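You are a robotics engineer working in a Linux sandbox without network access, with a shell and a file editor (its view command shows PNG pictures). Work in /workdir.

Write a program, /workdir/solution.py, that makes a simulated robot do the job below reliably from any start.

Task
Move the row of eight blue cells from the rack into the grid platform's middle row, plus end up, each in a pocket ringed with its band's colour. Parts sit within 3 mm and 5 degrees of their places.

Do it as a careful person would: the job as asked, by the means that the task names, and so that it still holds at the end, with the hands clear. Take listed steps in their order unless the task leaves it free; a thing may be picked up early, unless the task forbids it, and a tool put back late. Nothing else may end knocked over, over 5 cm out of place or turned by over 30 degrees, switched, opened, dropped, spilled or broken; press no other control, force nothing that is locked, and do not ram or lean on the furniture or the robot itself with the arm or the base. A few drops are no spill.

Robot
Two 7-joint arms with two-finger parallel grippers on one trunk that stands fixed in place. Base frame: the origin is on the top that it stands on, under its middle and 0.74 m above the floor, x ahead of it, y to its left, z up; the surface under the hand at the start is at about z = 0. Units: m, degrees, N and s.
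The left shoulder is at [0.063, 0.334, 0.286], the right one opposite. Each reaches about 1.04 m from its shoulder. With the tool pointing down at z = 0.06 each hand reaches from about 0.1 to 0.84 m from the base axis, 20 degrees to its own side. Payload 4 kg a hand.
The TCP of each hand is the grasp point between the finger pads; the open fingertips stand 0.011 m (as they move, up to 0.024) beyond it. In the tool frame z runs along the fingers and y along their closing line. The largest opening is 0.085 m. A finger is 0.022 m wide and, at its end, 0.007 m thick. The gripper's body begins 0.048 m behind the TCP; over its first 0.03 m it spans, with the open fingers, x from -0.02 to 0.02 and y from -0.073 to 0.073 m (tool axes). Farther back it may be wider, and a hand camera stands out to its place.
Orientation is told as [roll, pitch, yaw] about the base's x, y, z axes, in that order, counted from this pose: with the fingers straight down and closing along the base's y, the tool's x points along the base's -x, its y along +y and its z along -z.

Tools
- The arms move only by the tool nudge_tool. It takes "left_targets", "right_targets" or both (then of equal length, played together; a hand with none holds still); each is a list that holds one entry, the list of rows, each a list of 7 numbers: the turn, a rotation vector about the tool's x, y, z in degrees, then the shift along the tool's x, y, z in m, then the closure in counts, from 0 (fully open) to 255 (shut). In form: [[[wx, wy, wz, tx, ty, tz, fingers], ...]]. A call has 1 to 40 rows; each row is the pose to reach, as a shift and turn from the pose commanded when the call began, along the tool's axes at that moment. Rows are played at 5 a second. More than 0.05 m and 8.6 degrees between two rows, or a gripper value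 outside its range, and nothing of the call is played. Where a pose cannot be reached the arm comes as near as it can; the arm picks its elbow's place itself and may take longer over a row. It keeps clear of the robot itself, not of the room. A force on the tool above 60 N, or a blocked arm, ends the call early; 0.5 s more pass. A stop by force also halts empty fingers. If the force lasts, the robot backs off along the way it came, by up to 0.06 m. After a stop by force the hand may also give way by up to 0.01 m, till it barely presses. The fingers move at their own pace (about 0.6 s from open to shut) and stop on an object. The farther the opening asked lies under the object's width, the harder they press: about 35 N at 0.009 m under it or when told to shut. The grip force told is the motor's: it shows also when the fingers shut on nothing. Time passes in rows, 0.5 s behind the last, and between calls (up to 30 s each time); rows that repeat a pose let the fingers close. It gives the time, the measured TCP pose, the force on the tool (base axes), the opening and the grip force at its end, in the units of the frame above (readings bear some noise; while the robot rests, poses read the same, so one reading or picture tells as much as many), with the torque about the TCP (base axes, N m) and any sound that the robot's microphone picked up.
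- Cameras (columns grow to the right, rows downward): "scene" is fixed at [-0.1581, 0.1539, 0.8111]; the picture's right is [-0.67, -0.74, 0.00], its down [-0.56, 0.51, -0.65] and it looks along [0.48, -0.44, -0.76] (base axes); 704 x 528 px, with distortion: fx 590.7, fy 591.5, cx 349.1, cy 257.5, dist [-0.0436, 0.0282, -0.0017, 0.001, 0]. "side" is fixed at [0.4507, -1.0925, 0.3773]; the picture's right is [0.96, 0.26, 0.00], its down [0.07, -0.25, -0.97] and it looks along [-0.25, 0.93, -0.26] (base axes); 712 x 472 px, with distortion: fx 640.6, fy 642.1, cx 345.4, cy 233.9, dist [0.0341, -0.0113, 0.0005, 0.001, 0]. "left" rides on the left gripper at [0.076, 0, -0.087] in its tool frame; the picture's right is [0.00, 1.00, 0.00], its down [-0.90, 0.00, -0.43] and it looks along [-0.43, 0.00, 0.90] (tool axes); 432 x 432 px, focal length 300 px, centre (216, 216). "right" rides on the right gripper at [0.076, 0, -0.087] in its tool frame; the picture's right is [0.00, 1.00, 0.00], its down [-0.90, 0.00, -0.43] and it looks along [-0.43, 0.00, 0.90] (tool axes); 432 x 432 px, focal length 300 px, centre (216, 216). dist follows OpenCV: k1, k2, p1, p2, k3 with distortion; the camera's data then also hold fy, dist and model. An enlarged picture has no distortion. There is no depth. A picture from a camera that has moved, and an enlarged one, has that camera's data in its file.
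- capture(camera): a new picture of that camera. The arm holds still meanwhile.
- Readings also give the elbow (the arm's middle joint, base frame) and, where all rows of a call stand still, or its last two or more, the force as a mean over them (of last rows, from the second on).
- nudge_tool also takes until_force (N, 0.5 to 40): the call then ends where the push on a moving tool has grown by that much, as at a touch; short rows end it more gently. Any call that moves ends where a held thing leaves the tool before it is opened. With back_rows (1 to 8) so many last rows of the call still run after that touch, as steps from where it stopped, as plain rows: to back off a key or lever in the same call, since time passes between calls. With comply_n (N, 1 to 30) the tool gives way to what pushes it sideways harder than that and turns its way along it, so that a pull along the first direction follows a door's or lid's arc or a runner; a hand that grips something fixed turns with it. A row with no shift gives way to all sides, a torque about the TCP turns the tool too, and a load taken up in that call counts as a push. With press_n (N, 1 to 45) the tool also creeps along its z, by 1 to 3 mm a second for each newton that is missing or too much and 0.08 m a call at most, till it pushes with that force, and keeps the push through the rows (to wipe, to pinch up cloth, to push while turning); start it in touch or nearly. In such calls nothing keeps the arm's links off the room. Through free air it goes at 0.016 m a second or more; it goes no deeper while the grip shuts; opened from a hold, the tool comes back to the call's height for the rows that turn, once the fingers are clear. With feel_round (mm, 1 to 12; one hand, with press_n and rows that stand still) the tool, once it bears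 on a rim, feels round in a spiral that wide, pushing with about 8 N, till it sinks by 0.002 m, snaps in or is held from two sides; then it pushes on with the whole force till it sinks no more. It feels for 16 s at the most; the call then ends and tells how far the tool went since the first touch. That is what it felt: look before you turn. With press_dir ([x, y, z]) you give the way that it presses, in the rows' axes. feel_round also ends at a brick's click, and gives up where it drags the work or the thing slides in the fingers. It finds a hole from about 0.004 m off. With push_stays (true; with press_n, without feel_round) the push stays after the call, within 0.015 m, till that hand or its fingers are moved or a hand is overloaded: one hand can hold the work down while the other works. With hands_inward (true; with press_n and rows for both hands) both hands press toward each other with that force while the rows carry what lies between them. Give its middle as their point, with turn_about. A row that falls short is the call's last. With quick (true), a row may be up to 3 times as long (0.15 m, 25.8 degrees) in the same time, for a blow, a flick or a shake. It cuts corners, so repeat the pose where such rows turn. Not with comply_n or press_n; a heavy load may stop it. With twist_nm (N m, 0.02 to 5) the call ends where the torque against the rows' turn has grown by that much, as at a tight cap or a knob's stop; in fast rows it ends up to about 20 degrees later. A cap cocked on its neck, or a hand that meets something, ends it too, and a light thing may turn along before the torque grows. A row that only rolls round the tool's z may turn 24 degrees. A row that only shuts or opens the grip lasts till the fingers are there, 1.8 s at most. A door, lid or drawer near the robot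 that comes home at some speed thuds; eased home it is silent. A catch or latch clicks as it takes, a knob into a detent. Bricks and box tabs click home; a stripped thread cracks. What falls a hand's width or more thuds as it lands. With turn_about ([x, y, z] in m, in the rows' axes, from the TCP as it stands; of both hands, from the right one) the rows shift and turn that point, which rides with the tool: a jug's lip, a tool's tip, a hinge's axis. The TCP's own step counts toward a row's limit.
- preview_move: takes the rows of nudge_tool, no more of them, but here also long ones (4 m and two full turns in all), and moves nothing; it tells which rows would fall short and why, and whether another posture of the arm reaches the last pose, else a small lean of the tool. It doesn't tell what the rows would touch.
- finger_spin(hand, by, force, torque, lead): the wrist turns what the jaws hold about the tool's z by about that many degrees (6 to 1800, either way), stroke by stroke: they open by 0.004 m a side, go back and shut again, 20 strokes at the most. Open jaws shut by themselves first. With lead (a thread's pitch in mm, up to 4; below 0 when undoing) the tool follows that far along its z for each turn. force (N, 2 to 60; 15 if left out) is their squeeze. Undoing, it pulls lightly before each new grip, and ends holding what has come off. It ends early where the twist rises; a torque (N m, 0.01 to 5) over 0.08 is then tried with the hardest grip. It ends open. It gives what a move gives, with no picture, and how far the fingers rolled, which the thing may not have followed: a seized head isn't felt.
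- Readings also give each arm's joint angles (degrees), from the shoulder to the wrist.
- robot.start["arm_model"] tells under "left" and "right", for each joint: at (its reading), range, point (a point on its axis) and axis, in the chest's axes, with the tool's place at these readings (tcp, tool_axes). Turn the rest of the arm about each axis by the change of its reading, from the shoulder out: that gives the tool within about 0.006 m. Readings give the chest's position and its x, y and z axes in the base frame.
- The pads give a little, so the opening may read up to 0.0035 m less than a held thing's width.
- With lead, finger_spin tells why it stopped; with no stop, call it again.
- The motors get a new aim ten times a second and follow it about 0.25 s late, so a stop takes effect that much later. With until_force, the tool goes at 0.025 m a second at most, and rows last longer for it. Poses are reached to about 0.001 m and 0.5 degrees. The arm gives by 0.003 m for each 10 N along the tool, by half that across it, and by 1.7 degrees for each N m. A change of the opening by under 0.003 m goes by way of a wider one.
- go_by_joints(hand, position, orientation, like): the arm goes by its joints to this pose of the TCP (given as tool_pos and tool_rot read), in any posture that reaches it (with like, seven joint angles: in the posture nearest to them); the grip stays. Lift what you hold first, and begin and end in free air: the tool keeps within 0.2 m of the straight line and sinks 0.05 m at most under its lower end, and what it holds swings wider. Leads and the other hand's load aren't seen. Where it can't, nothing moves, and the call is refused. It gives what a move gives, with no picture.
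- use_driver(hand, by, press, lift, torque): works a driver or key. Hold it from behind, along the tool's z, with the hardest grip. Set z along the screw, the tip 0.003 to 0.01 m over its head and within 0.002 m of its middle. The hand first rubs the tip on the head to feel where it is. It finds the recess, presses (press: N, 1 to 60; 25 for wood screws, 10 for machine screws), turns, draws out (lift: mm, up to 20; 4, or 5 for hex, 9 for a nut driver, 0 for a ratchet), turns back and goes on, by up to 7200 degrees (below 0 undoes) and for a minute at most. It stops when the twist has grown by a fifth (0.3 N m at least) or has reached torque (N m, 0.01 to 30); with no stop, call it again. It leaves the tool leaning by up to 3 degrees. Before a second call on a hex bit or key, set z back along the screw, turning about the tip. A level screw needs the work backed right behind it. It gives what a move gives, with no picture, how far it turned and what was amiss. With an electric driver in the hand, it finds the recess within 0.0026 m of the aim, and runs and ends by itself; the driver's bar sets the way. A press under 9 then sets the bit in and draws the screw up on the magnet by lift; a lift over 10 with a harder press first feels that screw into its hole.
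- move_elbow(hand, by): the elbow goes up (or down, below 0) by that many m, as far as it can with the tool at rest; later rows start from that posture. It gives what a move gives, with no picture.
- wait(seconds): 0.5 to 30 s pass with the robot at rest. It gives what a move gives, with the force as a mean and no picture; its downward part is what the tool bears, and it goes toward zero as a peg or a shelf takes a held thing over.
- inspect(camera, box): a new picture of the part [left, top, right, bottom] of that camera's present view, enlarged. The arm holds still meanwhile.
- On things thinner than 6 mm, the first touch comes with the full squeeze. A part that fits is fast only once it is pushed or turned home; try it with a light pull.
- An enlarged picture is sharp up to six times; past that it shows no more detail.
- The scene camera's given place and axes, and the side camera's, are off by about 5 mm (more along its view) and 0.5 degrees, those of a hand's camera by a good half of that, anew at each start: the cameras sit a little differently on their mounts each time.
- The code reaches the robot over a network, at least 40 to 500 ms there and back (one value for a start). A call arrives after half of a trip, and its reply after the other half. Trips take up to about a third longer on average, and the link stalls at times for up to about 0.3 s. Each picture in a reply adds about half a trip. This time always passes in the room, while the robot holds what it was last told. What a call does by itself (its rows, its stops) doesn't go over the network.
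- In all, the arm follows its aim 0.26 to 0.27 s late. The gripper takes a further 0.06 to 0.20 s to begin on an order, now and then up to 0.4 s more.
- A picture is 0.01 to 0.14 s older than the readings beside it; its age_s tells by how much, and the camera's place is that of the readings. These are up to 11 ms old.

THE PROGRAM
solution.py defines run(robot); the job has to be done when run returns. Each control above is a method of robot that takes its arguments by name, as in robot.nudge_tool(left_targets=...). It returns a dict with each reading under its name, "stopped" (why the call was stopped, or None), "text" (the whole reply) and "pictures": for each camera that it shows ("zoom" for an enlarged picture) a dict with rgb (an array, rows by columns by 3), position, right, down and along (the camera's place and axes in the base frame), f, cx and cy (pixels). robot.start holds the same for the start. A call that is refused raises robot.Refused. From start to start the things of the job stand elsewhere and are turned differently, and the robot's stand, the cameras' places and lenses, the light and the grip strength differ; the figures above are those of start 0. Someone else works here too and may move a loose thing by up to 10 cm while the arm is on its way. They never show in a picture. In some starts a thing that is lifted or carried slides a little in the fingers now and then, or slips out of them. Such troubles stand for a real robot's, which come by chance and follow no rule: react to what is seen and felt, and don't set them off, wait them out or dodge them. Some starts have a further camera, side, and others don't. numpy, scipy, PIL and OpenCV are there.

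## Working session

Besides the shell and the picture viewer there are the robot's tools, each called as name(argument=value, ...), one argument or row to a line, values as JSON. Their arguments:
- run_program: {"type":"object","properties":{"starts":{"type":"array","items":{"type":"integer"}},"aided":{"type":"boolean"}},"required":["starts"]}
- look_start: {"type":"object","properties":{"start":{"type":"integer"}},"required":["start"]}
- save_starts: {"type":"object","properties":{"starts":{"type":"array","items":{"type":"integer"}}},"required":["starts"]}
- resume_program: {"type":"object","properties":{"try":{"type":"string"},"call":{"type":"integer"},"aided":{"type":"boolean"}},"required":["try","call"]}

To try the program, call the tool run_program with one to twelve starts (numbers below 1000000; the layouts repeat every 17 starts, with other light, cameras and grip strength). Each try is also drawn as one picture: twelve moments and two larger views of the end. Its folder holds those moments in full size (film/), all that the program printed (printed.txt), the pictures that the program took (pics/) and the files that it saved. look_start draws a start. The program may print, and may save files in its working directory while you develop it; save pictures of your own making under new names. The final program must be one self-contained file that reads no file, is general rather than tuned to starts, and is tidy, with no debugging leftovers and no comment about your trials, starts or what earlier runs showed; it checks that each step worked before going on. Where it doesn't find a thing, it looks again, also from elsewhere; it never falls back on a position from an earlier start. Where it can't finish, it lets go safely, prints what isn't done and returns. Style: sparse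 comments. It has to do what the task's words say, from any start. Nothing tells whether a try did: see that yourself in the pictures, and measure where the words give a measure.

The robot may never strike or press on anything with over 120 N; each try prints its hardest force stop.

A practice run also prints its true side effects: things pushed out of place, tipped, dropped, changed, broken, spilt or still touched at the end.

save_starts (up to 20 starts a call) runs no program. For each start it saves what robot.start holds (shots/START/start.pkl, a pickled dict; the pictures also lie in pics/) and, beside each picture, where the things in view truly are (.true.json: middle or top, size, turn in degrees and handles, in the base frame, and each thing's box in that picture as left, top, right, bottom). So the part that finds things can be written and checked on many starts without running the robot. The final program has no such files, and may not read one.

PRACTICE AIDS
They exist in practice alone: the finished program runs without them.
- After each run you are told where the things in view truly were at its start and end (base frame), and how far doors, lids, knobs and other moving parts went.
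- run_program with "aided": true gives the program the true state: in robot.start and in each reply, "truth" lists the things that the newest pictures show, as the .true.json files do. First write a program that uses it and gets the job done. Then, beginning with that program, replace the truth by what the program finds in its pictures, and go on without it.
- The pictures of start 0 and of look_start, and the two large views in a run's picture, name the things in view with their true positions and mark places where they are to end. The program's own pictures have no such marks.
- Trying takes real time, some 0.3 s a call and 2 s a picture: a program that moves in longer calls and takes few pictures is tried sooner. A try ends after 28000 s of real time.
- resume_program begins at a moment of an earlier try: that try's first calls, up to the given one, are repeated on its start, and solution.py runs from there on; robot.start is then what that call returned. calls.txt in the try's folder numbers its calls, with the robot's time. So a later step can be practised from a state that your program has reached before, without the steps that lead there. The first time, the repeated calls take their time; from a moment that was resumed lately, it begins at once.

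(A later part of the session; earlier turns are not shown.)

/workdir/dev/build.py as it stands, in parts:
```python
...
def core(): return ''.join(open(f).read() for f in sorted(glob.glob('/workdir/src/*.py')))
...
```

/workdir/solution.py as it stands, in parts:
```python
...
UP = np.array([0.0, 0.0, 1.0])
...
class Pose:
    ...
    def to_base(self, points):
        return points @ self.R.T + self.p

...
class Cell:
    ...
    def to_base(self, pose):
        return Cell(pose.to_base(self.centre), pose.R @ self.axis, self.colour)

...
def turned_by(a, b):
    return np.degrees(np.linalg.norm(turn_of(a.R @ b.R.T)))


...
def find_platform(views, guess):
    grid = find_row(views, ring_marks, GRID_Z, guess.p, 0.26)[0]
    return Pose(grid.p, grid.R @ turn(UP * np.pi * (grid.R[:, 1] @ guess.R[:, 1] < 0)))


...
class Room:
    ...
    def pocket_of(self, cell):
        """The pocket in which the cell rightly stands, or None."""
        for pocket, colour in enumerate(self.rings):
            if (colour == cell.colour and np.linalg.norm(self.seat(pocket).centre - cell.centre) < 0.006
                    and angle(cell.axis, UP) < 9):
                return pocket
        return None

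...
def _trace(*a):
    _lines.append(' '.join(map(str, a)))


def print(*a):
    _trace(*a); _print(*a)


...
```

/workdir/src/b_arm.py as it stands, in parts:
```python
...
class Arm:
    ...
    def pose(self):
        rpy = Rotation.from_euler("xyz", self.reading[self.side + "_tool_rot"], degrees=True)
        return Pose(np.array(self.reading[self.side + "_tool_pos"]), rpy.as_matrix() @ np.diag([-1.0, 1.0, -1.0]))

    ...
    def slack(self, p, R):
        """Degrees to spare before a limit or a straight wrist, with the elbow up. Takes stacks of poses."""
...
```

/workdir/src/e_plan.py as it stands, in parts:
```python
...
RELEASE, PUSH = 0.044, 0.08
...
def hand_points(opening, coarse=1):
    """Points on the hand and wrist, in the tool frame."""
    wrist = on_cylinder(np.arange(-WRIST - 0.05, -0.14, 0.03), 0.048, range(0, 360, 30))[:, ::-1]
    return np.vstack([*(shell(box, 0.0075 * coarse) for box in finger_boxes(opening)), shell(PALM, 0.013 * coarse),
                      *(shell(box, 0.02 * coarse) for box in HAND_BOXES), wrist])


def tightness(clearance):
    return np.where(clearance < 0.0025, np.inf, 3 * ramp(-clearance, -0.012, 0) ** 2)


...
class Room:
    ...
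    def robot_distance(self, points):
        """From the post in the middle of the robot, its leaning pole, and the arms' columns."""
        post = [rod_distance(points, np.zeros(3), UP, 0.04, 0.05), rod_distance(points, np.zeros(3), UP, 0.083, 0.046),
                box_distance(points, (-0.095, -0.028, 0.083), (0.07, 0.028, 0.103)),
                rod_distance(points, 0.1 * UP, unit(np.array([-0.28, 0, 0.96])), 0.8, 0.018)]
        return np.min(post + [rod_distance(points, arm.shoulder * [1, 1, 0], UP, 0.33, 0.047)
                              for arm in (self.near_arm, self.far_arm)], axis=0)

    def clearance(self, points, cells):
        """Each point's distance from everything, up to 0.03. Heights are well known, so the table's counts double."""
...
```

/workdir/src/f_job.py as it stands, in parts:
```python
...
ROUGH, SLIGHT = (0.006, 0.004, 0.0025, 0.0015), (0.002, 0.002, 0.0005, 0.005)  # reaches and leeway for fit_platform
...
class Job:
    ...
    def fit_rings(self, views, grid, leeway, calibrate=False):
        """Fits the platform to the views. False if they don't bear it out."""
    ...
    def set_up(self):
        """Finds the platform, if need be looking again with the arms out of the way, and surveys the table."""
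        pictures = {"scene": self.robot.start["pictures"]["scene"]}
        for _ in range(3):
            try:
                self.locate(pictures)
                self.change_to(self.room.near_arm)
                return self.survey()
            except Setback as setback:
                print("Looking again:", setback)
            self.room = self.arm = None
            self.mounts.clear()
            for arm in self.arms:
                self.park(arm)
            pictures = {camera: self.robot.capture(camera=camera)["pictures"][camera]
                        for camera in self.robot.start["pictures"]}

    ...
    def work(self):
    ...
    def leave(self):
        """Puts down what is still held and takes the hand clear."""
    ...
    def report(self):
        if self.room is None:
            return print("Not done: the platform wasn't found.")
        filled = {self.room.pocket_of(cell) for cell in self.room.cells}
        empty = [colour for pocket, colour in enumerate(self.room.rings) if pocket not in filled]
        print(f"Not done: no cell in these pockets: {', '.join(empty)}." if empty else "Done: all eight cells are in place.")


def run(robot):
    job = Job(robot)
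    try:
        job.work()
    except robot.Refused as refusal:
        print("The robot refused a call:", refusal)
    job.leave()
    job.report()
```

```bash
cd /workdir; cat src/c_view.py src/d_cells.py
```

```text
# ---------------------------------------------------------------- pictures

def balanced(rgb):
    """The picture without its colour cast, taking the near-grey pixels as grey."""
    pixels = rgb[::3, ::3].reshape(-1, 3) + 1
    tint = pixels / pixels.mean(1, keepdims=True)
    grey = (np.ptp(tint, axis=1) < 0.3) & (pixels.mean(1) > 50) & (pixels.max(1) < 250)
    return rgb / np.median(tint[grey], axis=0) if grey.sum() > 500 else rgb


@lru_cache(32)
def mounted(given, *correction):
    return Pose(given.to_base(np.array(correction[:3])), given.R @ turn(correction[3:]))


class View:
    """A picture with its camera. mount is that camera's correction (shift and turn), shared by its pictures."""

    def __init__(self, picture, mount, arm=None):
        self.rgb, self.mount = balanced(np.asarray(picture["rgb"], np.float32)), mount
        axes = np.array([picture["right"], picture["down"], picture["along"]], float).T
        self.given = Pose(np.array(picture["position"], float), turn(turn_of(axes)))
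        self.focal = np.array([picture["f"], picture.get("fy", picture["f"])])
        self.centre = np.array([picture["cx"], picture["cy"]]) - 0.5
        self.dist = np.array(picture.get("dist", np.zeros(5)), float)
        self.free = np.ones(self.rgb.shape[:2], np.float32)
        if arm:
            self.tool = arm.pose
            for box in finger_boxes(arm.width) + [((-0.02, -0.073, -0.07), (0.02, 0.073, -0.055))]:
                self.paint(self.free, self.tool.to_base(corners(box)), 0.0)

    @property
    def pose(self):
        return mounted(self.given, *self.mount)

    def paint(self, image, points, value):
        if self.pose.to_local(points)[:, 2].max() > 0.03:
            cv2.fillConvexPoly(image, cv2.convexHull(np.int32(np.round(self.project(points)))), value)

    def without(self, cells):
        """The view with the cells left out, as far as they stand above the platform."""
        view = copy(self)
        view.free = self.free.copy()
        for cell in cells:
            view.paint(view.free, np.maximum(cell_points(cell, 0.001), (-9, -9, GRID_Z)), 0.0)
        return view

    def between_fingers(self):
        """The view in the tool frame, for what is held, which the fingers don't hide."""
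        view = copy(self)
        view.given = Pose(self.tool.to_local(self.given.p), self.tool.R.T @ self.given.R)
        view.free = np.ones_like(self.free)
        return view

    @cached_property
    def tints(self):
        """How much each pixel looks like each of COLOURS, like a cell's blue, and like a white face in full light."""
        r, g, b = np.moveaxis(self.rgb, 2, 0)
        total = r + g + b
        chroma = (r - (g + b) / 2 + 0.866j * (g - b)) / (total + 40)
        strong = ramp(np.abs(chroma), 0.05, 0.11)
        red, yellow, green, blue = (strong * ramp(-np.abs(np.angle(chroma * np.exp(-1j * hue))), -0.52, -0.3)
                                    for hue in np.radians([-5, 45, 137, 225]))
        light = total / np.percentile(total, 65)
        white, bright = (1 - strong) * ramp(light, 0.3, 0.55), (1 - strong) * ramp(light, 0.8, 1.25)
        return np.float32(np.stack([red, yellow, green, white, blue, bright], -1))

    @cached_property
    def contrasts(self):
        """For each colour, a grey picture in which it stands out."""
        r, g, b = np.moveaxis(self.rgb, 2, 0)
        return {"red": r - (g + b) / 2, "yellow": (r + g) / 2 - b, "green": 1.4 * g - 0.7 * (r + b),
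                "white": r + g - b, "blue": b - (r + g) / 2}

    def project(self, points):
        local = self.pose.to_local(points)
        xy = local[..., :2] / np.maximum(local[..., 2:], 1e-3)
        if self.dist.any():
            k1, k2, p1, p2, k3 = self.dist
            xy = np.clip(xy, -1.5, 1.5)
            x, y, r = xy[..., 0], xy[..., 1], (xy ** 2).sum(-1)
            gain = 1 + r * (k1 + r * (k2 + r * k3))
            xy = np.stack([x * gain + 2 * p1 * x * y + p2 * (r + 2 * x * x),
                           y * gain + p1 * (r + 2 * y * y) + 2 * p2 * x * y], -1)
        return np.clip(xy * self.focal + self.centre, -5000, 5000)

    def at_height(self, pixels, z):
        pose, xy = self.pose, (pixels - self.centre) / self.focal
        rays = np.concatenate([xy, np.ones_like(xy[..., :1])], -1) @ pose.R.T
        return pose.p + rays * ((z - pose.p[2]) / np.minimum(rays[..., 2], -1e-3))[..., None]

    def pixels_per_metre(self, point):
        return self.focal[0] / np.maximum(self.pose.to_local(point)[..., 2], 0.02)


def sample(image, pixels):
    """The image at a two-dimensional array of pixel places; zero outside it."""
    return cv2.remap(image, np.asarray(pixels, np.float32), None, cv2.INTER_LINEAR)


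def ramp(value, low, high):
    return np.clip((value - low) / (high - low), 0, 1)


def find_edges(view, image, points, beyond, reach, least):
    """Looks from each model point towards the one beyond it for where the image falls most steeply.

    Returns which were found, their pixels, and the directions searched.
    """
    pixels = view.project(points)
    normals = unit(view.project(beyond) - pixels)
    steps = np.arange(-reach - 1, reach + 1.01, 0.5)
    line = pixels[:, None] + steps[None, :, None] * normals[:, None]
    fall = -gaussian_filter1d(sample(image, line), 1.5, axis=1, order=1, mode="nearest") * 2
    best = (fall * (1 - 0.5 * (steps / (reach + 1)) ** 2))[:, 1:-1].argmax(1) + 1
    before, peak, after = (fall[np.arange(len(best)), best + k] for k in (-1, 0, 1))
    offset = steps[best] + np.clip(0.25 * (before - after) / np.minimum(before - 2 * peak + after, -1e-6), -0.5, 0.5)
    found = (peak > least) & (np.abs(offset) < reach) & (sample(view.free, line).min(1) > 0.5)
    return found, (pixels + offset[:, None] * normals)[found], normals[found]


def robust_fit(slopes, misses, x, reach):
    """Least squares for x with a unit prior, heeding the far misses less and less."""
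    for tolerance in np.geomspace(max(1, reach / 0.0007), 1, 6):
        weighted = slopes.T / (1 + ((slopes @ x + misses) / tolerance) ** 2)
        x = -np.linalg.solve(weighted @ slopes + np.eye(len(x)), weighted @ misses)
    return x


# ---------------------------------------------------------------- the platform and the rack

MAP_STEP = 0.002
MOUNT_LEEWAY = np.array([0.0005, 0.0005, 0.001] + [0.001] * 3)


def plan_view(view, z, middle, half):
    """The picture as seen from straight above, true to scale at height z, and where it is valid."""
    offsets = np.arange(-half, half + 1e-9, MAP_STEP)
    x, y = np.meshgrid(middle[0] + offsets, middle[1] + offsets)
    pixels = view.project(np.stack([x, y, np.full_like(x, z)], -1))
    return sample(view.rgb, pixels), sample(view.free, pixels) > 0.99


def circle_mean(image, inner, outer):
    size = int(outer / MAP_STEP) + 1
    radius = np.hypot(*np.mgrid[-size:size + 1, -size:size + 1]) * MAP_STEP
    kernel = ramp(radius, inner - 0.001, inner + 0.001) * ramp(-radius, -outer - 0.001, -outer + 0.001)
    return cv2.filter2D(image, -1, np.float32(kernel / kernel.sum()))


def ring_marks(rgb):
    """High where a thin bright ring lies on a dark ground."""
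    value = np.log(rgb.max(2) + 15)
    line = np.minimum(value - cv2.morphologyEx(value, cv2.MORPH_OPEN, np.ones((5, 5))), 0.6)
    return circle_mean(line, 0.0185, 0.021) - circle_mean(line, 0.025, 0.032)


def hole_marks(rgb):
    """High where a round hole lies in a pale ground; less so where a blue cell may stand in one."""
    value, (r, g, b) = rgb.min(2), np.moveaxis(rgb, 2, 0)
    pale = value / (cv2.dilate(value, np.ones((25, 25))) + 10)
    rim, hole = circle_mean(pale, 0.0195, 0.022), circle_mean(pale, -1, 0.015)
    blue = circle_mean(ramp((b - np.maximum(r, g)) / (r + g + b + 40), 0.04, 0.09), -1, 0.02)
    return np.maximum(0.35 * np.tanh((rim - hole) / 0.35) * ramp(rim, 0.55, 0.8), 0.25 * np.tanh(blue / 0.2) - 0.02)


def find_row(views, marks, z, middle, half, penalty=None):
    """The level pose of the best row of eight marks, and their mean strength."""
    total = seen = 0
    for view in views:
        rgb, valid = plan_view(view, z, middle, half)
        valid = circle_mean(np.float32(valid), -1, 0.03) > 0.98
        total, seen = total + marks(rgb) * valid, seen + valid
    strength = np.float32(total / np.maximum(seen, 1))
    size, best = strength.shape[0], (-np.inf, None)
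    padded = np.pad(strength, 80)
    offsets = np.arange(size) * MAP_STEP - half
    places = np.stack([*np.meshgrid(middle[0] + offsets, middle[1] + offsets), np.zeros((size, size))], -1)
    barred = np.float32(penalty(places)) if penalty else 0
    for yaw in np.radians(np.arange(0, 180, 1.0)):
        shifts = np.int32(np.round(row_places(0)[:, :1] * heading(yaw)[:2] / MAP_STEP)) + 80
        score = sum(padded[j:j + size, i:i + size] for i, j in shifts) / 8 - barred
        j, i = np.unravel_index(score.argmax(), score.shape)
        if score[j, i] > best[0]:
            best = score[j, i], level_pose(middle[0] + offsets[i], middle[1] + offsets[j], yaw)
    return best[1], best[0]


def find_platform(views, guess):
    grid = find_row(views, ring_marks, GRID_Z, guess.p, 0.26)[0]
    return Pose(grid.p, grid.R @ turn(UP * np.pi * (grid.R[:, 1] @ guess.R[:, 1] < 0)))


def find_rack(views, grid):
    def penalty(places):
        local = np.abs(grid.to_local(places))
        return (local[..., 1] < 0.09) + 0.5 * local[..., 0]

    return find_row(views, hole_marks, RACK_Z, grid.p, 0.42, penalty)[0]


def fit_platform(views, grid, reaches, leeway, calibrate=False):
    """Fits the platform to the rings' outer edges, within the leeway in x, y, z and yaw; if asked, the mount too.

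    Returns its pose and the number of edge points that agree with it.
    """
    around = heading(np.radians([a for a in range(0, 360, 10) if 20 < a % 180 < 160]))
    rims, beyond = ((row_places(GRID_Z)[:, None] + r * around).reshape(-1, 3) for r in (RING_R, RING_R + 0.001))
    mount, first = views[0].mount, grid
    x = np.r_[np.zeros(4), mount / MOUNT_LEEWAY] if calibrate else np.zeros(4)

    def apply(x):
        if calibrate:
            mount[:] = x[4:] * MOUNT_LEEWAY
        return Pose(first.p + x[:3] * leeway[:3], first.R @ turn(UP * x[3] * leeway[3]))

    def misses(x, edges):
        pose = apply(x)
        return np.concatenate([((view.project(pose.to_base(rims[found])) - pixels) * normals).sum(1) / 0.6
                               for view, (found, pixels, normals) in zip(views, edges)])

    for reach in reaches:
        edges = [find_edges(view, np.log(view.rgb.max(2) + 20), grid.to_base(rims), grid.to_base(beyond),
                            max(1.5, reach * view.pixels_per_metre(grid.p)), 0.1) for view in views]
        miss = misses(x, edges)
        slopes = np.stack([(misses(x + step, edges) - miss) * 100 for step in np.eye(len(x)) / 100], 1)
        x = robust_fit(slopes, miss - slopes @ x, x, reach)
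        grid = apply(x)
    return Pose(grid.p * [1, 1, 0], grid.R), int((np.abs(misses(x, edges)) < 1.6).sum())


def ring_colours(views, grid):
    """The colour of each ring, as a share of votes for each of COLOURS."""
    rings = row_places(GRID_Z)[:, None] + (RING_R - 0.0016) * heading(np.radians(np.arange(0, 360, 10)))
    votes = np.zeros((8, 4))
    for view in views:
        pixels = view.project(grid.to_base(rings))
        votes += (sample(view.tints[..., :4].copy(), pixels) * sample(view.free, pixels)[..., None]).sum(1)
    votes[:, 3] /= 2
    return votes / (votes.sum(1, keepdims=True) + 5)


# ---------------------------------------------------------------- finding cells

def facing(view, centres, axes):
    """Cosine and sine between the axes and the way to the camera, and the directions to the near side and flank."""
    to = unit(view.pose.p - centres)
    cosine = (to * axes).sum(-1, keepdims=True)
    front = unit(to - cosine * axes + 1e-6)
    return cosine, np.sqrt(np.maximum(1 - cosine ** 2, 0)), front, np.cross(axes, front)


BODY_PROBES = on_cylinder((-0.028, -0.016, -0.005, 0.005, 0.0283), CELL_R, (-40, 0, 40))
BAND_PROBES = on_cylinder((0.014, 0.0215), CELL_R, (-45, 0, 45))
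DISC_PROBES = on_cylinder((DISC,), 0.0105, range(0, 360, 60))
FLANK_PROBES = on_cylinder((-0.018, 0.003, 0.025), CELL_R + 0.005, (-90, 90))


def cover(view, slabs=(), cells=()):
    """For each pixel, the height under which a point would be hidden by the fingers, the slabs or the cells."""
    heights = np.full(view.free.shape, -1, np.float32)
    for top in slabs:
        view.paint(heights, top, top[0, 2])
    for cell in cells:
        view.paint(heights, cell_points(cell, 0.002), 9)
    return np.where(view.free > 0.5, heights, 9)


def look_up(view, heights, points):
    """The points' pixel indices, and whether the camera sees them."""
    pixels = np.int32(view.project(points) + 0.5)
    inside = np.clip(pixels, 0, np.array(heights.shape[::-1]) - 1)
    index = inside[..., 1], inside[..., 0]
    return index, (points[..., 2] > heights[index]) & (pixels == inside).all(-1)


def cell_tints(views, covers, centres, axes, white):
    """The mean tints on the body, on the coloured parts and just outside a cell at each pose.

    white is the layer by which a white face is told.
    """
    probes = np.vstack([BODY_PROBES, BAND_PROBES, DISC_PROBES, FLANK_PROBES])
    cuts = np.cumsum([len(BODY_PROBES), len(BAND_PROBES), len(DISC_PROBES)])
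    sums, weights = np.zeros((3, len(centres), 5)), np.zeros((3, len(centres), 1))
    for view, heights in zip(views, covers):
        cosine, sine, front, flank = facing(view, centres, axes)
        end = axes * (CELL_L / 2 + 0.005 * sine) - front * (CELL_R + 0.005) * cosine
        offsets = np.concatenate([probes @ np.stack([axes, front, flank], 1), end[:, None], -end[:, None]], 1)
        index, seen = look_up(view, heights, centres[:, None] + offsets)
        body, band, disc, outside = np.split(view.tints[index] * seen[..., None], cuts, 1)
        disc[..., WHITE] = disc[..., white]
        for part, weight, tints, count in zip((0, 1, 1, 2), (sine ** 2, sine, np.maximum(cosine, 0), 1),
                                              (body, band, disc, outside), np.split(seen, cuts, 1)):
            sums[part] += weight * tints.sum(1)[:, :5]
            weights[part] += weight * count.sum(1, keepdims=True)
    return sums / (weights + [[[0.6]], [[1.5]], [[2.0]]])


def cell_scores(views, covers, centres, axes, white=BRIGHT):
    """How well a cell at each pose explains the pictures, for each of COLOURS; about 0.8 for a true one."""
    body, head, outside = cell_tints(views, covers, centres, axes, white)
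    return np.sqrt(body[:, [BLUE]] * head[:, :4]) - 0.6 * (outside[:, [BLUE]] + outside[:, :4] * [1, 1, 1, 0])


def likely_poses(views, covers, places):
    """Standing, leaning and lying poses whose body would be where the pictures show blue."""
    def leaning(tilt, count):
        return UP * np.cos(np.radians(tilt)) + heading(np.arange(count) * 2 * np.pi / count) * np.sin(np.radians(tilt))

    centres, axes = [], []
    for z, directions in ((0.016, leaning(90, 16)), (0.035, np.vstack([UP, -UP, leaning(58, 8)])),
                          (0.047, np.vstack([UP, -UP, leaning(28, 8), leaning(90, 12)])), (0.054, UP[None]),
                          (0.067, UP[None])):
        level = places + UP * z
        for axis in directions:
            blue = count = 0
            for view, heights in zip(views, covers):
                front = facing(view, level, axis)[2]
                index, seen = look_up(view, heights, level - 0.006 * axis + CELL_R * front)
                blue, count = blue + seen * view.tints[(*index, BLUE)], count + seen
            centres.append(level[blue > 0.35 * count + 0.1])
            axes.append(np.tile(axis, (len(centres[-1]), 1)))
    return np.concatenate(centres), np.concatenate(axes)


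def polish(views, covers, centres, axes, colours):
    """Improves each pose by a random search. Returns the cells, the best first."""
    rng = np.random.default_rng(0)
    for spread in (1, 1, 0.7, 0.5, 0.3):
        noise = spread * rng.normal(size=(2, 30, 1, 3)) * (np.arange(30) > 0)[:, None, None]
        centres, axes = centres + 0.0025 * noise[0], unit(axes + 0.07 * noise[1])
        scores = cell_scores(views, covers, centres.reshape(-1, 3), axes.reshape(-1, 3))[:, colours]
        scores = scores.reshape(30, -1, len(colours))
        best = scores.max(2).argmax(0), np.arange(scores.shape[1])
        centres, axes, scores = centres[best], axes[best], scores[best]
    return [Cell(centres[k], axes[k], COLOURS[colours[scores[k].argmax()]]) for k in np.argsort(-scores.max(1))]


def mirrored(cell):
    """The cell end for end about its long blue part. On a pale ground, a white cell is easily taken for that."""
    return Cell(cell.centre + (BAND[0] - CELL_L / 2) * cell.axis, -cell.axis, cell.colour)


def best_of(views, covers, guesses):
    """The guess that explains the pictures best once it is fitted, with its edges' agreement and its score."""
    fits = []
    for guess in guesses:
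        cell, agreement = fit_cell(views, covers, guess, (0.004, 0.003, 0.002))
        scores = cell_scores(views, covers, cell.centre[None], cell.axis[None])
        fits.append((cell, agreement, scores[0, COLOURS.index(cell.colour)]))
    return max(fits, key=lambda fit: 2 * fit[1] + fit[2])


def find_cells(views, slabs, places, known=()):
    """The cells over these places, other than the known ones. White comes last, as much else is white too."""
    found = []
    covers = [cover(view, slabs, known) for view in views]
    centres, axes = likely_poses(views, covers, places)
    scores = np.concatenate([cell_scores(views, covers, centres[i:i + 4000], axes[i:i + 4000])
                             for i in range(0, len(centres) + 1, 4000)])
    for colours in ([0, 1, 2], [WHITE]):
        pool = np.flatnonzero(scores[:, colours].max(1) > 0.25)
        for _ in range(16):
            score = cell_scores(views, covers, centres[pool], axes[pool])[:, colours].max(1)
            pool = pool[np.argsort(-score)[:(score > 0.3).sum()]]
            if not len(pool):
                break
            close = pool[np.linalg.norm(centres[pool] - centres[pool[0]], axis=1) < 0.025]
            rivals = close[np.sort(np.unique(axes[close], axis=0, return_index=True)[1])[:8]]
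            guesses = polish(views, covers, centres[rivals], axes[rivals], colours)[:3]
            cell = best_of(views, covers, guesses)[0]
            cell, agreement, score = best_of(views, covers, [cell, mirrored(cell)])
            _trace("      found", cell, score, agreement)
            if score + agreement > 1.05 and agreement > 0.5 and cell.centre[2] > cell.half_height - 0.008:
                found.append(cell)
                covers = [cover(view, slabs, [*known, *found]) for view in views]
            pool = pool[np.linalg.norm(centres[pool] - centres[pool[0]], axis=1) > 0.012]
    return found


def cell_outline(view, cell):
    """Points on the edges that face the camera, and points just beyond them, along (axis, near side, flank).

    The first pair bounds the coloured parts, the second pair the blue body.
    """
    sine = facing(view, cell.centre, cell.axis)[1][0]
    edge = np.degrees(np.arccos(min(CELL_R / (np.linalg.norm(view.pose.p - cell.centre) * max(sine, 1e-3)), 1)))
    step, head, body = 0.0005, [], []
    if unit(view.pose.p - cell.centre - DISC * cell.axis) @ cell.axis > 0.06:
        head.append([on_cylinder([DISC], r, range(0, 360, 15)) for r in (DISC_R, DISC_R + step)])
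    if sine > 0.3:
        arc = np.linspace(-0.7 * edge, 0.7 * edge, 7)
        head += [[on_cylinder([s], CELL_R, arc) for s in pair]
                 for pair in ((BAND[0], BAND[0] - step), (BAND[1], BAND[1] + step))]
        body.append([on_cylinder(np.linspace(-0.032, 0.006, 10), r, (-edge, edge)) for r in (CELL_R, CELL_R + step)])
        foot = arc if (view.pose.p - cell.foot) @ cell.axis > 0 else arc + 180
        body.append([on_cylinder([s], CELL_R, foot) for s in (-CELL_L / 2 - step, -CELL_L / 2 - 2 * step)])
    return [np.concatenate(part, 1) if part else np.zeros((2, 0, 3)) for part in (head, body)]


def fit_cell(views, covers, cell, reaches, leeway=(0.01, 0.01, 0.01, 0.3, 0.3)):
    """Fits the cell to its edges. Returns it and the share of the edge points in view that agree."""
    first, x = cell, np.zeros(5)
    shifts, swings = np.diag(leeway[:3]), np.array(square_to(cell.axis)) * np.array(leeway[3:])[:, None]
    for reach in reaches:
        slopes, misses, visible = [np.zeros((0, 5))], [np.zeros(0)], 0
        for view, heights in zip(views, covers):
            scale = view.pixels_per_metre(cell.centre)
            frame = np.array([cell.axis, *facing(view, cell.centre, cell.axis)[2:]])
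            for colour, least, spread, pair in zip((cell.colour, "blue"), (4, 2.5), (1, 1.4), cell_outline(view, cell)):
                pair = cell.centre + pair @ frame
                points, beyond = pair[:, look_up(view, heights, pair[0])[1]]
                if not len(points):
                    continue
                visible += len(points)
                found, pixels, normals = find_edges(view, view.contrasts[colour], points, beyond,
                                                    max(1.5, reach * scale), least)
                points, normals = points[found], normals / (spread * (0.6 + 1e-4 * scale))
                moves = [*shifts, *(np.cross(np.cross(cell.axis, swing), points - cell.centre) for swing in swings)]
                miss = ((view.project(points) - pixels) * normals).sum(1)
                slopes.append(np.stack([(((view.project(points + 1e-3 * move) - pixels) * normals).sum(1) - miss) * 1e3
                                        for move in moves], 1))
                misses.append(miss - slopes[-1] @ x)
        slopes, misses = np.concatenate(slopes), np.concatenate(misses)
        x = robust_fit(slopes, misses, x, reach)
        cell = Cell(first.centre + x[:3] @ shifts, unit(first.axis + x[3:] @ swings), first.colour)
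    return cell, (np.abs(slopes @ x + misses) < 1.2).sum() / (visible + 5)


def settled(cell):
    """The cell made to stand or lie exactly, where it nearly does."""
    cell, tilt = copy(cell), angle(cell.axis, UP)
    if abs(tilt - 90) > 83:
        cell.axis = UP * np.sign(cell.axis[2])
    elif abs(tilt - 90) < 7:
        cell.axis = unit(cell.axis * [1, 1, 0])
    if cell.centre[2] < cell.half_height + 0.004:
        cell.centre = np.array([*cell.centre[:2], cell.half_height])
    return cell


def cell_at(views, covers, guess, reaches, leeway):
    """The cell close to the guess, and the share of its edges that agree; none do if it has another colour."""
    cell, agreement = fit_cell(views, covers, guess, reaches, leeway)
    tint = cell_tints(views, covers, cell.centre[None], cell.axis[None], WHITE)[1, 0, COLOURS.index(cell.colour)]
    return cell, agreement * (tint > 0.3)


def find_again(view, slabs, cell):
    """The cell, measured anew in a close view at the height that it is known to have; None if it has gone."""
    covers, swing = [cover(view, slabs)], 0.01 if abs(cell.axis[2]) == 1 else 0.05
    beside = [Cell(cell.centre + 0.007 * way, cell.axis, cell.colour) for way in heading(np.arange(6) * np.pi / 3)]
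    fits = [cell_at([view], covers, guess, (0.005, 0.003, 0.002, 0.001), (0.004, 0.004, 0.0005, swing, swing))
            for guess in (cell, mirrored(cell), *beside)]
    seen, agreement = max(fits, key=lambda fit: fit[1] - 6 * np.linalg.norm(fit[0].centre - cell.centre))
    _trace("      cell_at", seen.colour, np.round(seen.centre * 1e3, 1), np.round(seen.axis, 3), "moved", np.round((seen.centre - cell.centre) * 1e3, 1), "%.2f %.2f" % (fits[0][1], agreement))
    return settled(seen) if agreement > 0.45 else None


def is_seated(views, covers, seat):
    cell, agreement = cell_at(views, covers, seat, (0.003, 0.002), (0.0007, 0.0007, 0.004, 0.02, 0.02))
    _trace("      cell_at", cell.colour, "moved", np.round((cell.centre - seat.centre) * 1e3, 1), "%.2f %.2f" % (agreement, agreement))
    return agreement > 0.45 and np.linalg.norm(cell.centre - seat.centre) < 0.003


def stray_blue(view, cells, place, grid):
    """The area of blue near the place, and short of the leaflet, that none of these cells accounts for."""
    free = view.free.copy()
    for cell in cells:
        view.paint(free, cell_points(cell, 0.004), 0.0)
    blue = cv2.erode(view.tints[..., BLUE] * free, np.ones((7, 7))) > 0.6
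    points = view.at_height(np.argwhere(blue)[:, ::-1], 0.04)
    points = points[(np.linalg.norm((points - place)[:, :2], axis=1) < 0.13) & (grid.to_local(points)[:, 1] < 0.07)]
    return (view.pixels_per_metre(points) ** -2.0).sum()


def held_cover(view, held, others):
    """Leaves out the other cells, except where the held one is before them."""
    heights, expected = np.full(view.free.shape, -1, np.float32), held.to_base(view.tool)
    for cell in sorted([*others, expected], key=lambda cell: -np.linalg.norm((cell.centre - view.pose.p)[:2])):
        margin, height = (0.004, -1) if cell is expected else (0.001, 9)
        view.paint(heights, cell_points(cell, margin), height)
    return heights


def find_held(view, held, others):
    """The cell in the fingers, in the tool frame, wherever it has slid or tipped; None if it isn't made out."""
    views, covers = [view.between_fingers()], [held_cover(view, held, others)]

    def best_fit(centres, axes):
        fits = [fit_cell(views, covers, Cell(centre, axis, held.colour), (0.004, 0.003, 0.002, 0.001),
                         (0.005, 0.002, 0.005, 0.01, 0.15)) for centre, axis in zip(centres, axes)]
        fits = [(cell, agreement * (contact_length(cell) > 0.004)) for cell, agreement in fits]
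        return max(fits, key=lambda fit: fit[1] - 2 * np.linalg.norm(fit[0].foot - held.foot))

    z, tip, x = (v.reshape(-1, 1) for v in np.mgrid[-0.016:0.029:0.004, -1.2:1.21:0.06, -0.03:0.031:0.002])
    axes, centres = turn(tip * [0, 1, 0]) @ held.axis, held.centre + x * [1, 0, 0] + z * UP
    scores = cell_scores(views, covers, centres, axes, WHITE)[:, COLOURS.index(held.colour)].reshape(12, -1)
    best = scores.argmax(1) + np.arange(12) * scores.shape[1]
    rough = best_fit([held.centre, *centres[best]], [held.axis, *axes[best]])[0]
    axes = turn(np.outer([0, -0.07, -0.14, -0.21, 0.1], [0, 1, 0])) @ rough.axis
    slid, agreement = best_fit(rough.foot + axes * CELL_L / 2, axes)
    kept, least = fit_cell(views, covers, held, (0.003, 0.002, 0.001), (0.0007, 0.001, 0.0007, 0.005, 0.01))
    _trace("      held", *("%s tip %.1f moved %s %.2f |" % (np.round(c.centre * 1e3, 1), np.degrees(np.arctan2(-c.axis[0], -c.axis[2])), np.round((c.centre - held.centre) * 1e3, 1), a) for c, a in ((kept, least), (slid, agreement))))
    if least > max(0.45, agreement - 0.07):
        return kept
    return slid if agreement > 0.5 else None
```

```bash
cd /workdir; grep -v '^   #' runs/018_start2/trace.txt | grep -v '^      ' | cut -c1-200 | head -40; cat dev/build.py dev/slip.py; cat dev/stats.py | head -40
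```

```text
rings right 4 434 [298.6  24.3   0. ] [-1.3  0.8 -0.3 -2.8 -0.4 -2.9]
rings right 6 669 [298.8  24.9   0. ] [-0.8  0.4 -1.4 -3.4 -1.4 -3.4]
rack [  -0. -156.    0.] r0 r1 y2 g4 g5 w6 w[222 -57  34  99] y[267 -80  16  90]
rings left 4 244 [299.9  24.5   0. ] [ 1.9 -1.8  4.2  2.6  4.4 -2. ]
rings left 6 468 [300.   24.5   0. ] [ 1.4 -1.3  4.1  3.3  5.5 -0.8]
take left white [222. -57.  34.] cost 10.2 False [0. 1. 0.] 0.085
take right white [248. -59.  38.] cost 10.1 False [0. 1. 0.] 0.085
take right white [247. -54.  38.] cost 10.4 False [0. 1. 0.] 0.085
aside [ 580. -256.   16.] [ 0.26 -0.97  0.  ]
   down [-0.3  0.   1.7]
rings right 4 326 [298.7  24.9  -0. ] [-0.8  0.4 -1.4 -3.4 -1.4 -3.4]
rack [  -0. -156.    0.] r0 r1 y2 g4 g5 w6 y[271 -83  16  90] w[ 575 -258   16   90]
take right yellow [271. -83.  16.] cost 12.5 False [0. 1. 0.] 0.085
aside [ 559. -155.   16.] [ 0.26 -0.97 -0.  ]
   down [-0.1 -0.7  0.1]
rings right 4 329 [298.7  24.8   0. ] [-0.8  0.4 -1.4 -3.4 -1.4 -3.4]
rack [  -0. -156.    0.] r0 r1 y2 g4 g5 w6 y[ 558 -158   16   90] w[ 574 -258   16   90]
take right yellow [ 558. -158.   16.] cost 6.4 False [ 0.87 -0.   -0.5 ] 0.056
aside [ 559. -155.   35.] [ 0. -0.  1.]
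   down [ 1.  -1.1  1.2]
rings right 4 327 [298.7  24.8   0. ] [-0.8  0.4 -1.4 -3.4 -1.4 -3.4]
rack [  -0. -156.    0.] r0 r1 y2 g4 g5 w6 y[ 560 -155   35    0] w[ 574 -257   16   90]
take right yellow [ 560. -155.   35.] cost 0.1 True [-0. -0. -1.] 0.056
   aim 3 [  -2.07   -1.71 -100.9 ] 0.14
   aim 3 [  1.01   0.24 -24.53] 0.27
   in [ 0.3 -0.5  1.7] [0.3, 0.8, -1.7]
take right white [ 574. -257.   16.] cost 3.2 True [-0.5  -0.   -0.87] 0.056
   aim 7 [  1.44  -0.57 -96.88] 0.61
   aim 7 [  1.85  -0.22 -23.54] 0.39
   aim 7 [ -1.18  -0.06 -25.88] 0.36
   aim 7 [  0.58  -0.31 -25.18] 0.14
   in [ 0.8 -0.7  0.8] [-0.7, 0.0, -0.2]
rings right 4 255 [298.6  24.8  -0. ] [-0.8  0.4 -1.4 -3.4 -1.4 -3.4]
rack [  -0. -156.    0.] r0 r1 y2 y3 g4 g5 w6 w7
Done: all eight cells are in place.
real 566 cpu 127
import glob,sys
def core(): return ''.join(open(f).read() for f in sorted(glob.glob('/workdir/src/*.py')))
def load():
    import types
    m=types.ModuleType('sol'); sys.modules['sol']=m; m._trace=lambda *a:None; src=core(); open('/workdir/dev/_core.py','w').write(src)
    exec(compile(src,'/workdir/dev/_core.py','exec'),m.__dict__); return m
if __name__=='__main__':
    open('/workdir/solution.py','w').write(core()+''.join('\n\n'+open(f).read() for f in sys.argv[1:]))
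_rise, _take = Job.rise, Job.take
_state = {'left': 5, 'taking': False, 'rng': None}


def _take2(self, cell):
    _state['taking'] = True
    _state['rng'] = _state['rng'] or np.random.default_rng(int(abs(self.robot.start['left_tool_pos'][0]) * 1e4))
    try:
        _take(self, cell)
    finally:
        _state['taking'] = False


def _rise2(self):
    if _state['taking'] and self.held is not None and _state['left']:
        cell, rng = self.held.to_base(self.arm.pose), _state['rng']
        if rng.random() < (0.6 if self.room.grid.to_local(cell.centre)[1] > -0.13 else 0.25):
            _state['left'] -= 1
            height = rng.uniform(0.03, 0.09)
            _trace('DROP', cell.colour, np.round(self.room.grid.to_local(cell.centre) * 1e3), round(height * 1e3))
            self.move([self.arm.pose.shifted(height * UP)])
            self.arm.grip(grip_width(self.held) + 0.012)
    _rise(self)


Job.rise, Job.take = _rise2, _take2
import re,sys,glob,numpy as np
np.set_printoptions(precision=2,suppress=True,linewidth=200)
for run in sys.argv[1:]:
    L=open(run+'/trace.txt').read().split('\n'); T='\n'.join(L)
    ins=np.array([[float(v) for v in m.split()] for m in re.findall(r"^   in \[(.*?)\]",T,re.M)])
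    held=re.findall(r"held .*? moved \[(.*?)\] ([\d.]+) \| .*? moved \[(.*?)\] ([\d.]+)",T)
    k=np.array([float(h[1]) for h in held]); s=np.array([float(h[3]) for h in held])
    stray=[int(x) for x in re.findall(r"stray (\d+)",T)]
    hov=[l.split()[-2:] for i,l in enumerate(L) if 'cell_at' in l and any(x.startswith('take') for x in L[i-3:i])]
    conf=[l.split()[-2:] for i,l in enumerate(L) if 'cell_at' in l and any(x.startswith('   in') for x in L[i-5:i])]
    sup=[int(x) for x in re.findall(r"platform (\d+)",T)]
    print(run.split('/')[-1],'takes',T.count('\ntake'),'aside',T.count('\naside'),'in',len(ins),'max',np.abs(ins).max(0),'aims',T.count('   aim'),'held min %.2f slid %d'%(np.maximum(k,s).min(),(s>k+.07).sum()),'stray',max(stray),'hover',np.float32(hov).min(0),'conf',np.float32(conf).min(0),'sup',min(sup),'short',T.count('would fall short'),'joints',T.count(' go_by'),'stops',T.count("'stopped'"),'surveys',T.count('\nrack'),'caps',T.count('capture'))
```

```bash
cd /workdir; python3 - <<'E'
import re
def sub(f,a,b):
    s=open(f).read(); assert s.count(a)==1,(f,a,s.count(a)); open(f,'w').write(s.replace(a,b))
J='src/f_job.py'
sub(J,'''            except Setback as setback:
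                print("Looking again:", setback)
                upset = True
''','''            except (Setback, self.robot.Refused) as setback:
                print("Looking again:", setback)
                upset = True
''')
sub(J,'''        if self.room is None:
            return print("Not done: the platform wasn't found.")
        filled = {self.room.pocket_of(cell) for cell in self.room.cells}
        empty = [colour for pocket, colour in enumerate(self.room.rings) if pocket not in filled]
        print(f"Not done: no cell in these pockets: {', '.join(empty)}." if empty else "Done: all eight cells are in place.")
''','''        if not (self.room and self.room.rings):
            return "Not done: the platform wasn't found, and no cell was moved."
        filled = {self.room.pocket_of(cell) for cell in self.room.cells}
        empty = ", ".join(colour for pocket, colour in enumerate(self.room.rings) if pocket not in filled)
        return f"Not done: these pockets lack their cells: {empty}." if empty else "Done: all eight cells are in place."
''')
sub(J,'''    try:
        job.work()
    except robot.Refused as refusal:
        print("The robot refused a call:", refusal)
    job.leave()
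    job.report()''','''    for stage in (job.work, job.leave):
        try:
            stage()
        except robot.Refused as refusal:
            print("The robot refused a call:", refusal)
    print(job.report())''')
s=open('dev/build.py').read()
s=s[:s.index("if __name__")]+'''if __name__=='__main__':
    src=core()
    if not sys.argv[1:]:
        src=''.join(l for l in src.splitlines(True) if not l.lstrip().startswith('_trace('))
    open('/workdir/solution.py','w').write(src+''.join('\\n\\n'+open(f).read() for f in sys.argv[1:]))
'''
open('dev/build.py','w').write(s)
E
python3 dev/build.py; grep -c _trace solution.py; awk 'length>120{print FILENAME":"NR": "length": "$0}' solution.py; python3 -m pyflakes solution.py 2>&1 | head; python3 - <<'E'
import ast,re,collections
src=open('/workdir/solution.py').read(); t=ast.parse(src)
words=collections.Counter(re.findall(r'[A-Za-z_]\w*',src))
names=set()
for n in ast.walk(t):
    if isinstance(n,(ast.FunctionDef,ast.ClassDef)): names.add(n.name)
    if isinstance(n,ast.Name) and isinstance(n.ctx,ast.Store): names.add(n.id)
    if isinstance(n,ast.Attribute) and isinstance(n.ctx,ast.Store): names.add(n.attr)
    if isinstance(n,ast.alias): names.add(n.asname or n.name)
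print('once:',[n for n in names if words[n]<2])
for f in ast.walk(t):
    if isinstance(f,ast.FunctionDef):
        st={n.id for n in ast.walk(f) if isinstance(n,ast.Name) and isinstance(n.ctx,ast.Store)}|{a.arg for a in f.args.args}
        ld={n.id for n in ast.walk(f) if isinstance(n,ast.Name) and isinstance(n.ctx,ast.Load)}
        u=st-ld-{'_','self'}
        if u: print(f.name,u)
E
```

```text
0
solution.py:253: 124:         count = int(8 * max(max(np.linalg.norm(u.p - v.p) / 0.04, turned_by(u, v) / 8) for u, v in zip(fine, fine[1:]))) + 1
solution.py:990: 121:             cost[usable] += tightness(np.min([room.clearance(points + z * UP, cells).min(1) for z in lifts], axis=0)) / 2
solution.py:996: 121:     return arm.slack(pose.p, pose.R) > 0 and room.clearance(pose.to_base(hand_points(RELEASE)), room.cells).min() > 0.003
solution.py:1003: 123:     free = np.min([*(np.linalg.norm(low - cell.centre, axis=1) - 0.035 for cell in cells), room.robot_distance(low) - 0.06,
solution.py:1310: 126:         elif not (self.fit_rings(views, room.grid, SLIGHT) or self.fit_rings(views, find_platform(views, room.grid), SLIGHT)):
python3.13: No module named pyflakes
once: ['run']
```

```bash
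cd /workdir; python3 - <<'E'
def sub(f,a,b):
    s=open(f).read(); assert s.count(a)==1,(f,a,s.count(a)); open(f,'w').write(s.replace(a,b))
sub('src/b_arm.py','''        count = int(8 * max(max(np.linalg.norm(u.p - v.p) / 0.04, turned_by(u, v) / 8) for u, v in zip(fine, fine[1:]))) + 1
''','''        longest = max(max(np.linalg.norm(u.p - v.p) / 0.04, turned_by(u, v) / 8) for u, v in zip(fine, fine[1:]))
        count = int(8 * longest) + 1
''')
sub('src/e_plan.py','''            cost[usable] += tightness(np.min([room.clearance(points + z * UP, cells).min(1) for z in lifts], axis=0)) / 2
''','''            clearance = np.min([room.clearance(points + z * UP, cells).min(1) for z in lifts], axis=0)
            cost[usable] += tightness(clearance) / 2
''')
sub('src/e_plan.py','''    return arm.slack(pose.p, pose.R) > 0 and room.clearance(pose.to_base(hand_points(RELEASE)), room.cells).min() > 0.003
''','''    clearance = room.clearance(pose.to_base(hand_points(RELEASE)), room.cells).min()
    return arm.slack(pose.p, pose.R) > 0 and clearance > 0.003
''')
sub('src/e_plan.py','''    free = np.min([*(np.linalg.norm(low - cell.centre, axis=1) - 0.035 for cell in cells), room.robot_distance(low) - 0.06,
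''','''    free = np.min([*(np.linalg.norm(low - cell.centre, axis=1) - 0.035 for cell in cells),
                   room.robot_distance(low) - 0.06,
''')
sub('src/f_job.py','''        elif not (self.fit_rings(views, room.grid, SLIGHT) or self.fit_rings(views, find_platform(views, room.grid), SLIGHT)):
''','''        elif not (self.fit_rings(views, room.grid, SLIGHT)
                  or self.fit_rings(views, find_platform(views, room.grid), SLIGHT)):
''')
E
python3 dev/build.py; awk 'length>120' solution.py | wc -l; grep -n '#' solution.py | cut -c1-150; grep -n -i 'open(\|pickle\|truth\|trial\|start[0-9]' solution.py | head; wc -l solution.py; md5sum solution.py
```

```text
0
19:COLOURS = ("red", "yellow", "green", "white")  # in the order of the leaflet's steps
20:WHITE, BLUE, BRIGHT = 3, 4, 5  # layers of View.tints
22:DISC_R, DISC, BAND = 0.0141, 0.032, (0.0104, 0.0248)  # the coloured plus face and band, from the cell's middle
92:    axis: np.ndarray  # towards the plus end
173:# ---------------------------------------------------------------- the arms
309:# ---------------------------------------------------------------- pictures
438:# ---------------------------------------------------------------- the platform and the rack
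551:# ---------------------------------------------------------------- finding cells
814:# ---------------------------------------------------------------- planning
816:SAFE_Z = 0.102  # over any standing cell
1048:    direct: bool  # else the cell has to be set aside and taken anew
1158:# ---------------------------------------------------------------- the job
1163:ROUGH, SLIGHT = (0.006, 0.004, 0.0025, 0.0015), (0.002, 0.002, 0.0005, 0.005)  # reaches and leeway for fit_platform
1164:# Where to look on the platform's axes, x counted away from the arm; where the camera should face; from how high.
1181:        self.fresh = False  # the table was surveyed, and nothing has been touched since
1182:        self.attempts = ()  # those left to insert the held cell
1183:        self.pushed = 0  # times that a cell was pushed
1184:        self.failures = []  # arm, pose and cell of each grasp that came to nothing
1185:        self.alarms = []  # places at which something unexpected was seen
1187:    # -- moving
1259:    # -- looking
1346:    # -- taking a cell
1429:    # -- putting it down
1527:    # -- the whole
1078:        pose, trials = grasp.pose, []
1086:                trials.append((price + extra, opening, hover))
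1087:            if min(trial[0] for trial in trials) < 0.3:
1089:        price, grasp.opening, grasp.hover = min(trials + [(np.inf, 0, None)], key=lambda trial: trial[0])
1615 solution.py
74d311d53a2718fb25d36ecac172b1a3  solution.py
```

```bash
cd /workdir; sed -i 's/\btrials\b/choices/g; s/\btrial\b/choice/g' src/e_plan.py; python3 dev/build.py; awk 'length>120' solution.py | wc -l; python3 -c "
import ast;ast.parse(open('solution.py').read());import solution"; rm -rf __pycache__; cp solution.py dev/final_v1.py; md5sum solution.py
```

```text
0
535fbb3625eab5af98bdb99a19a90177  solution.py
```

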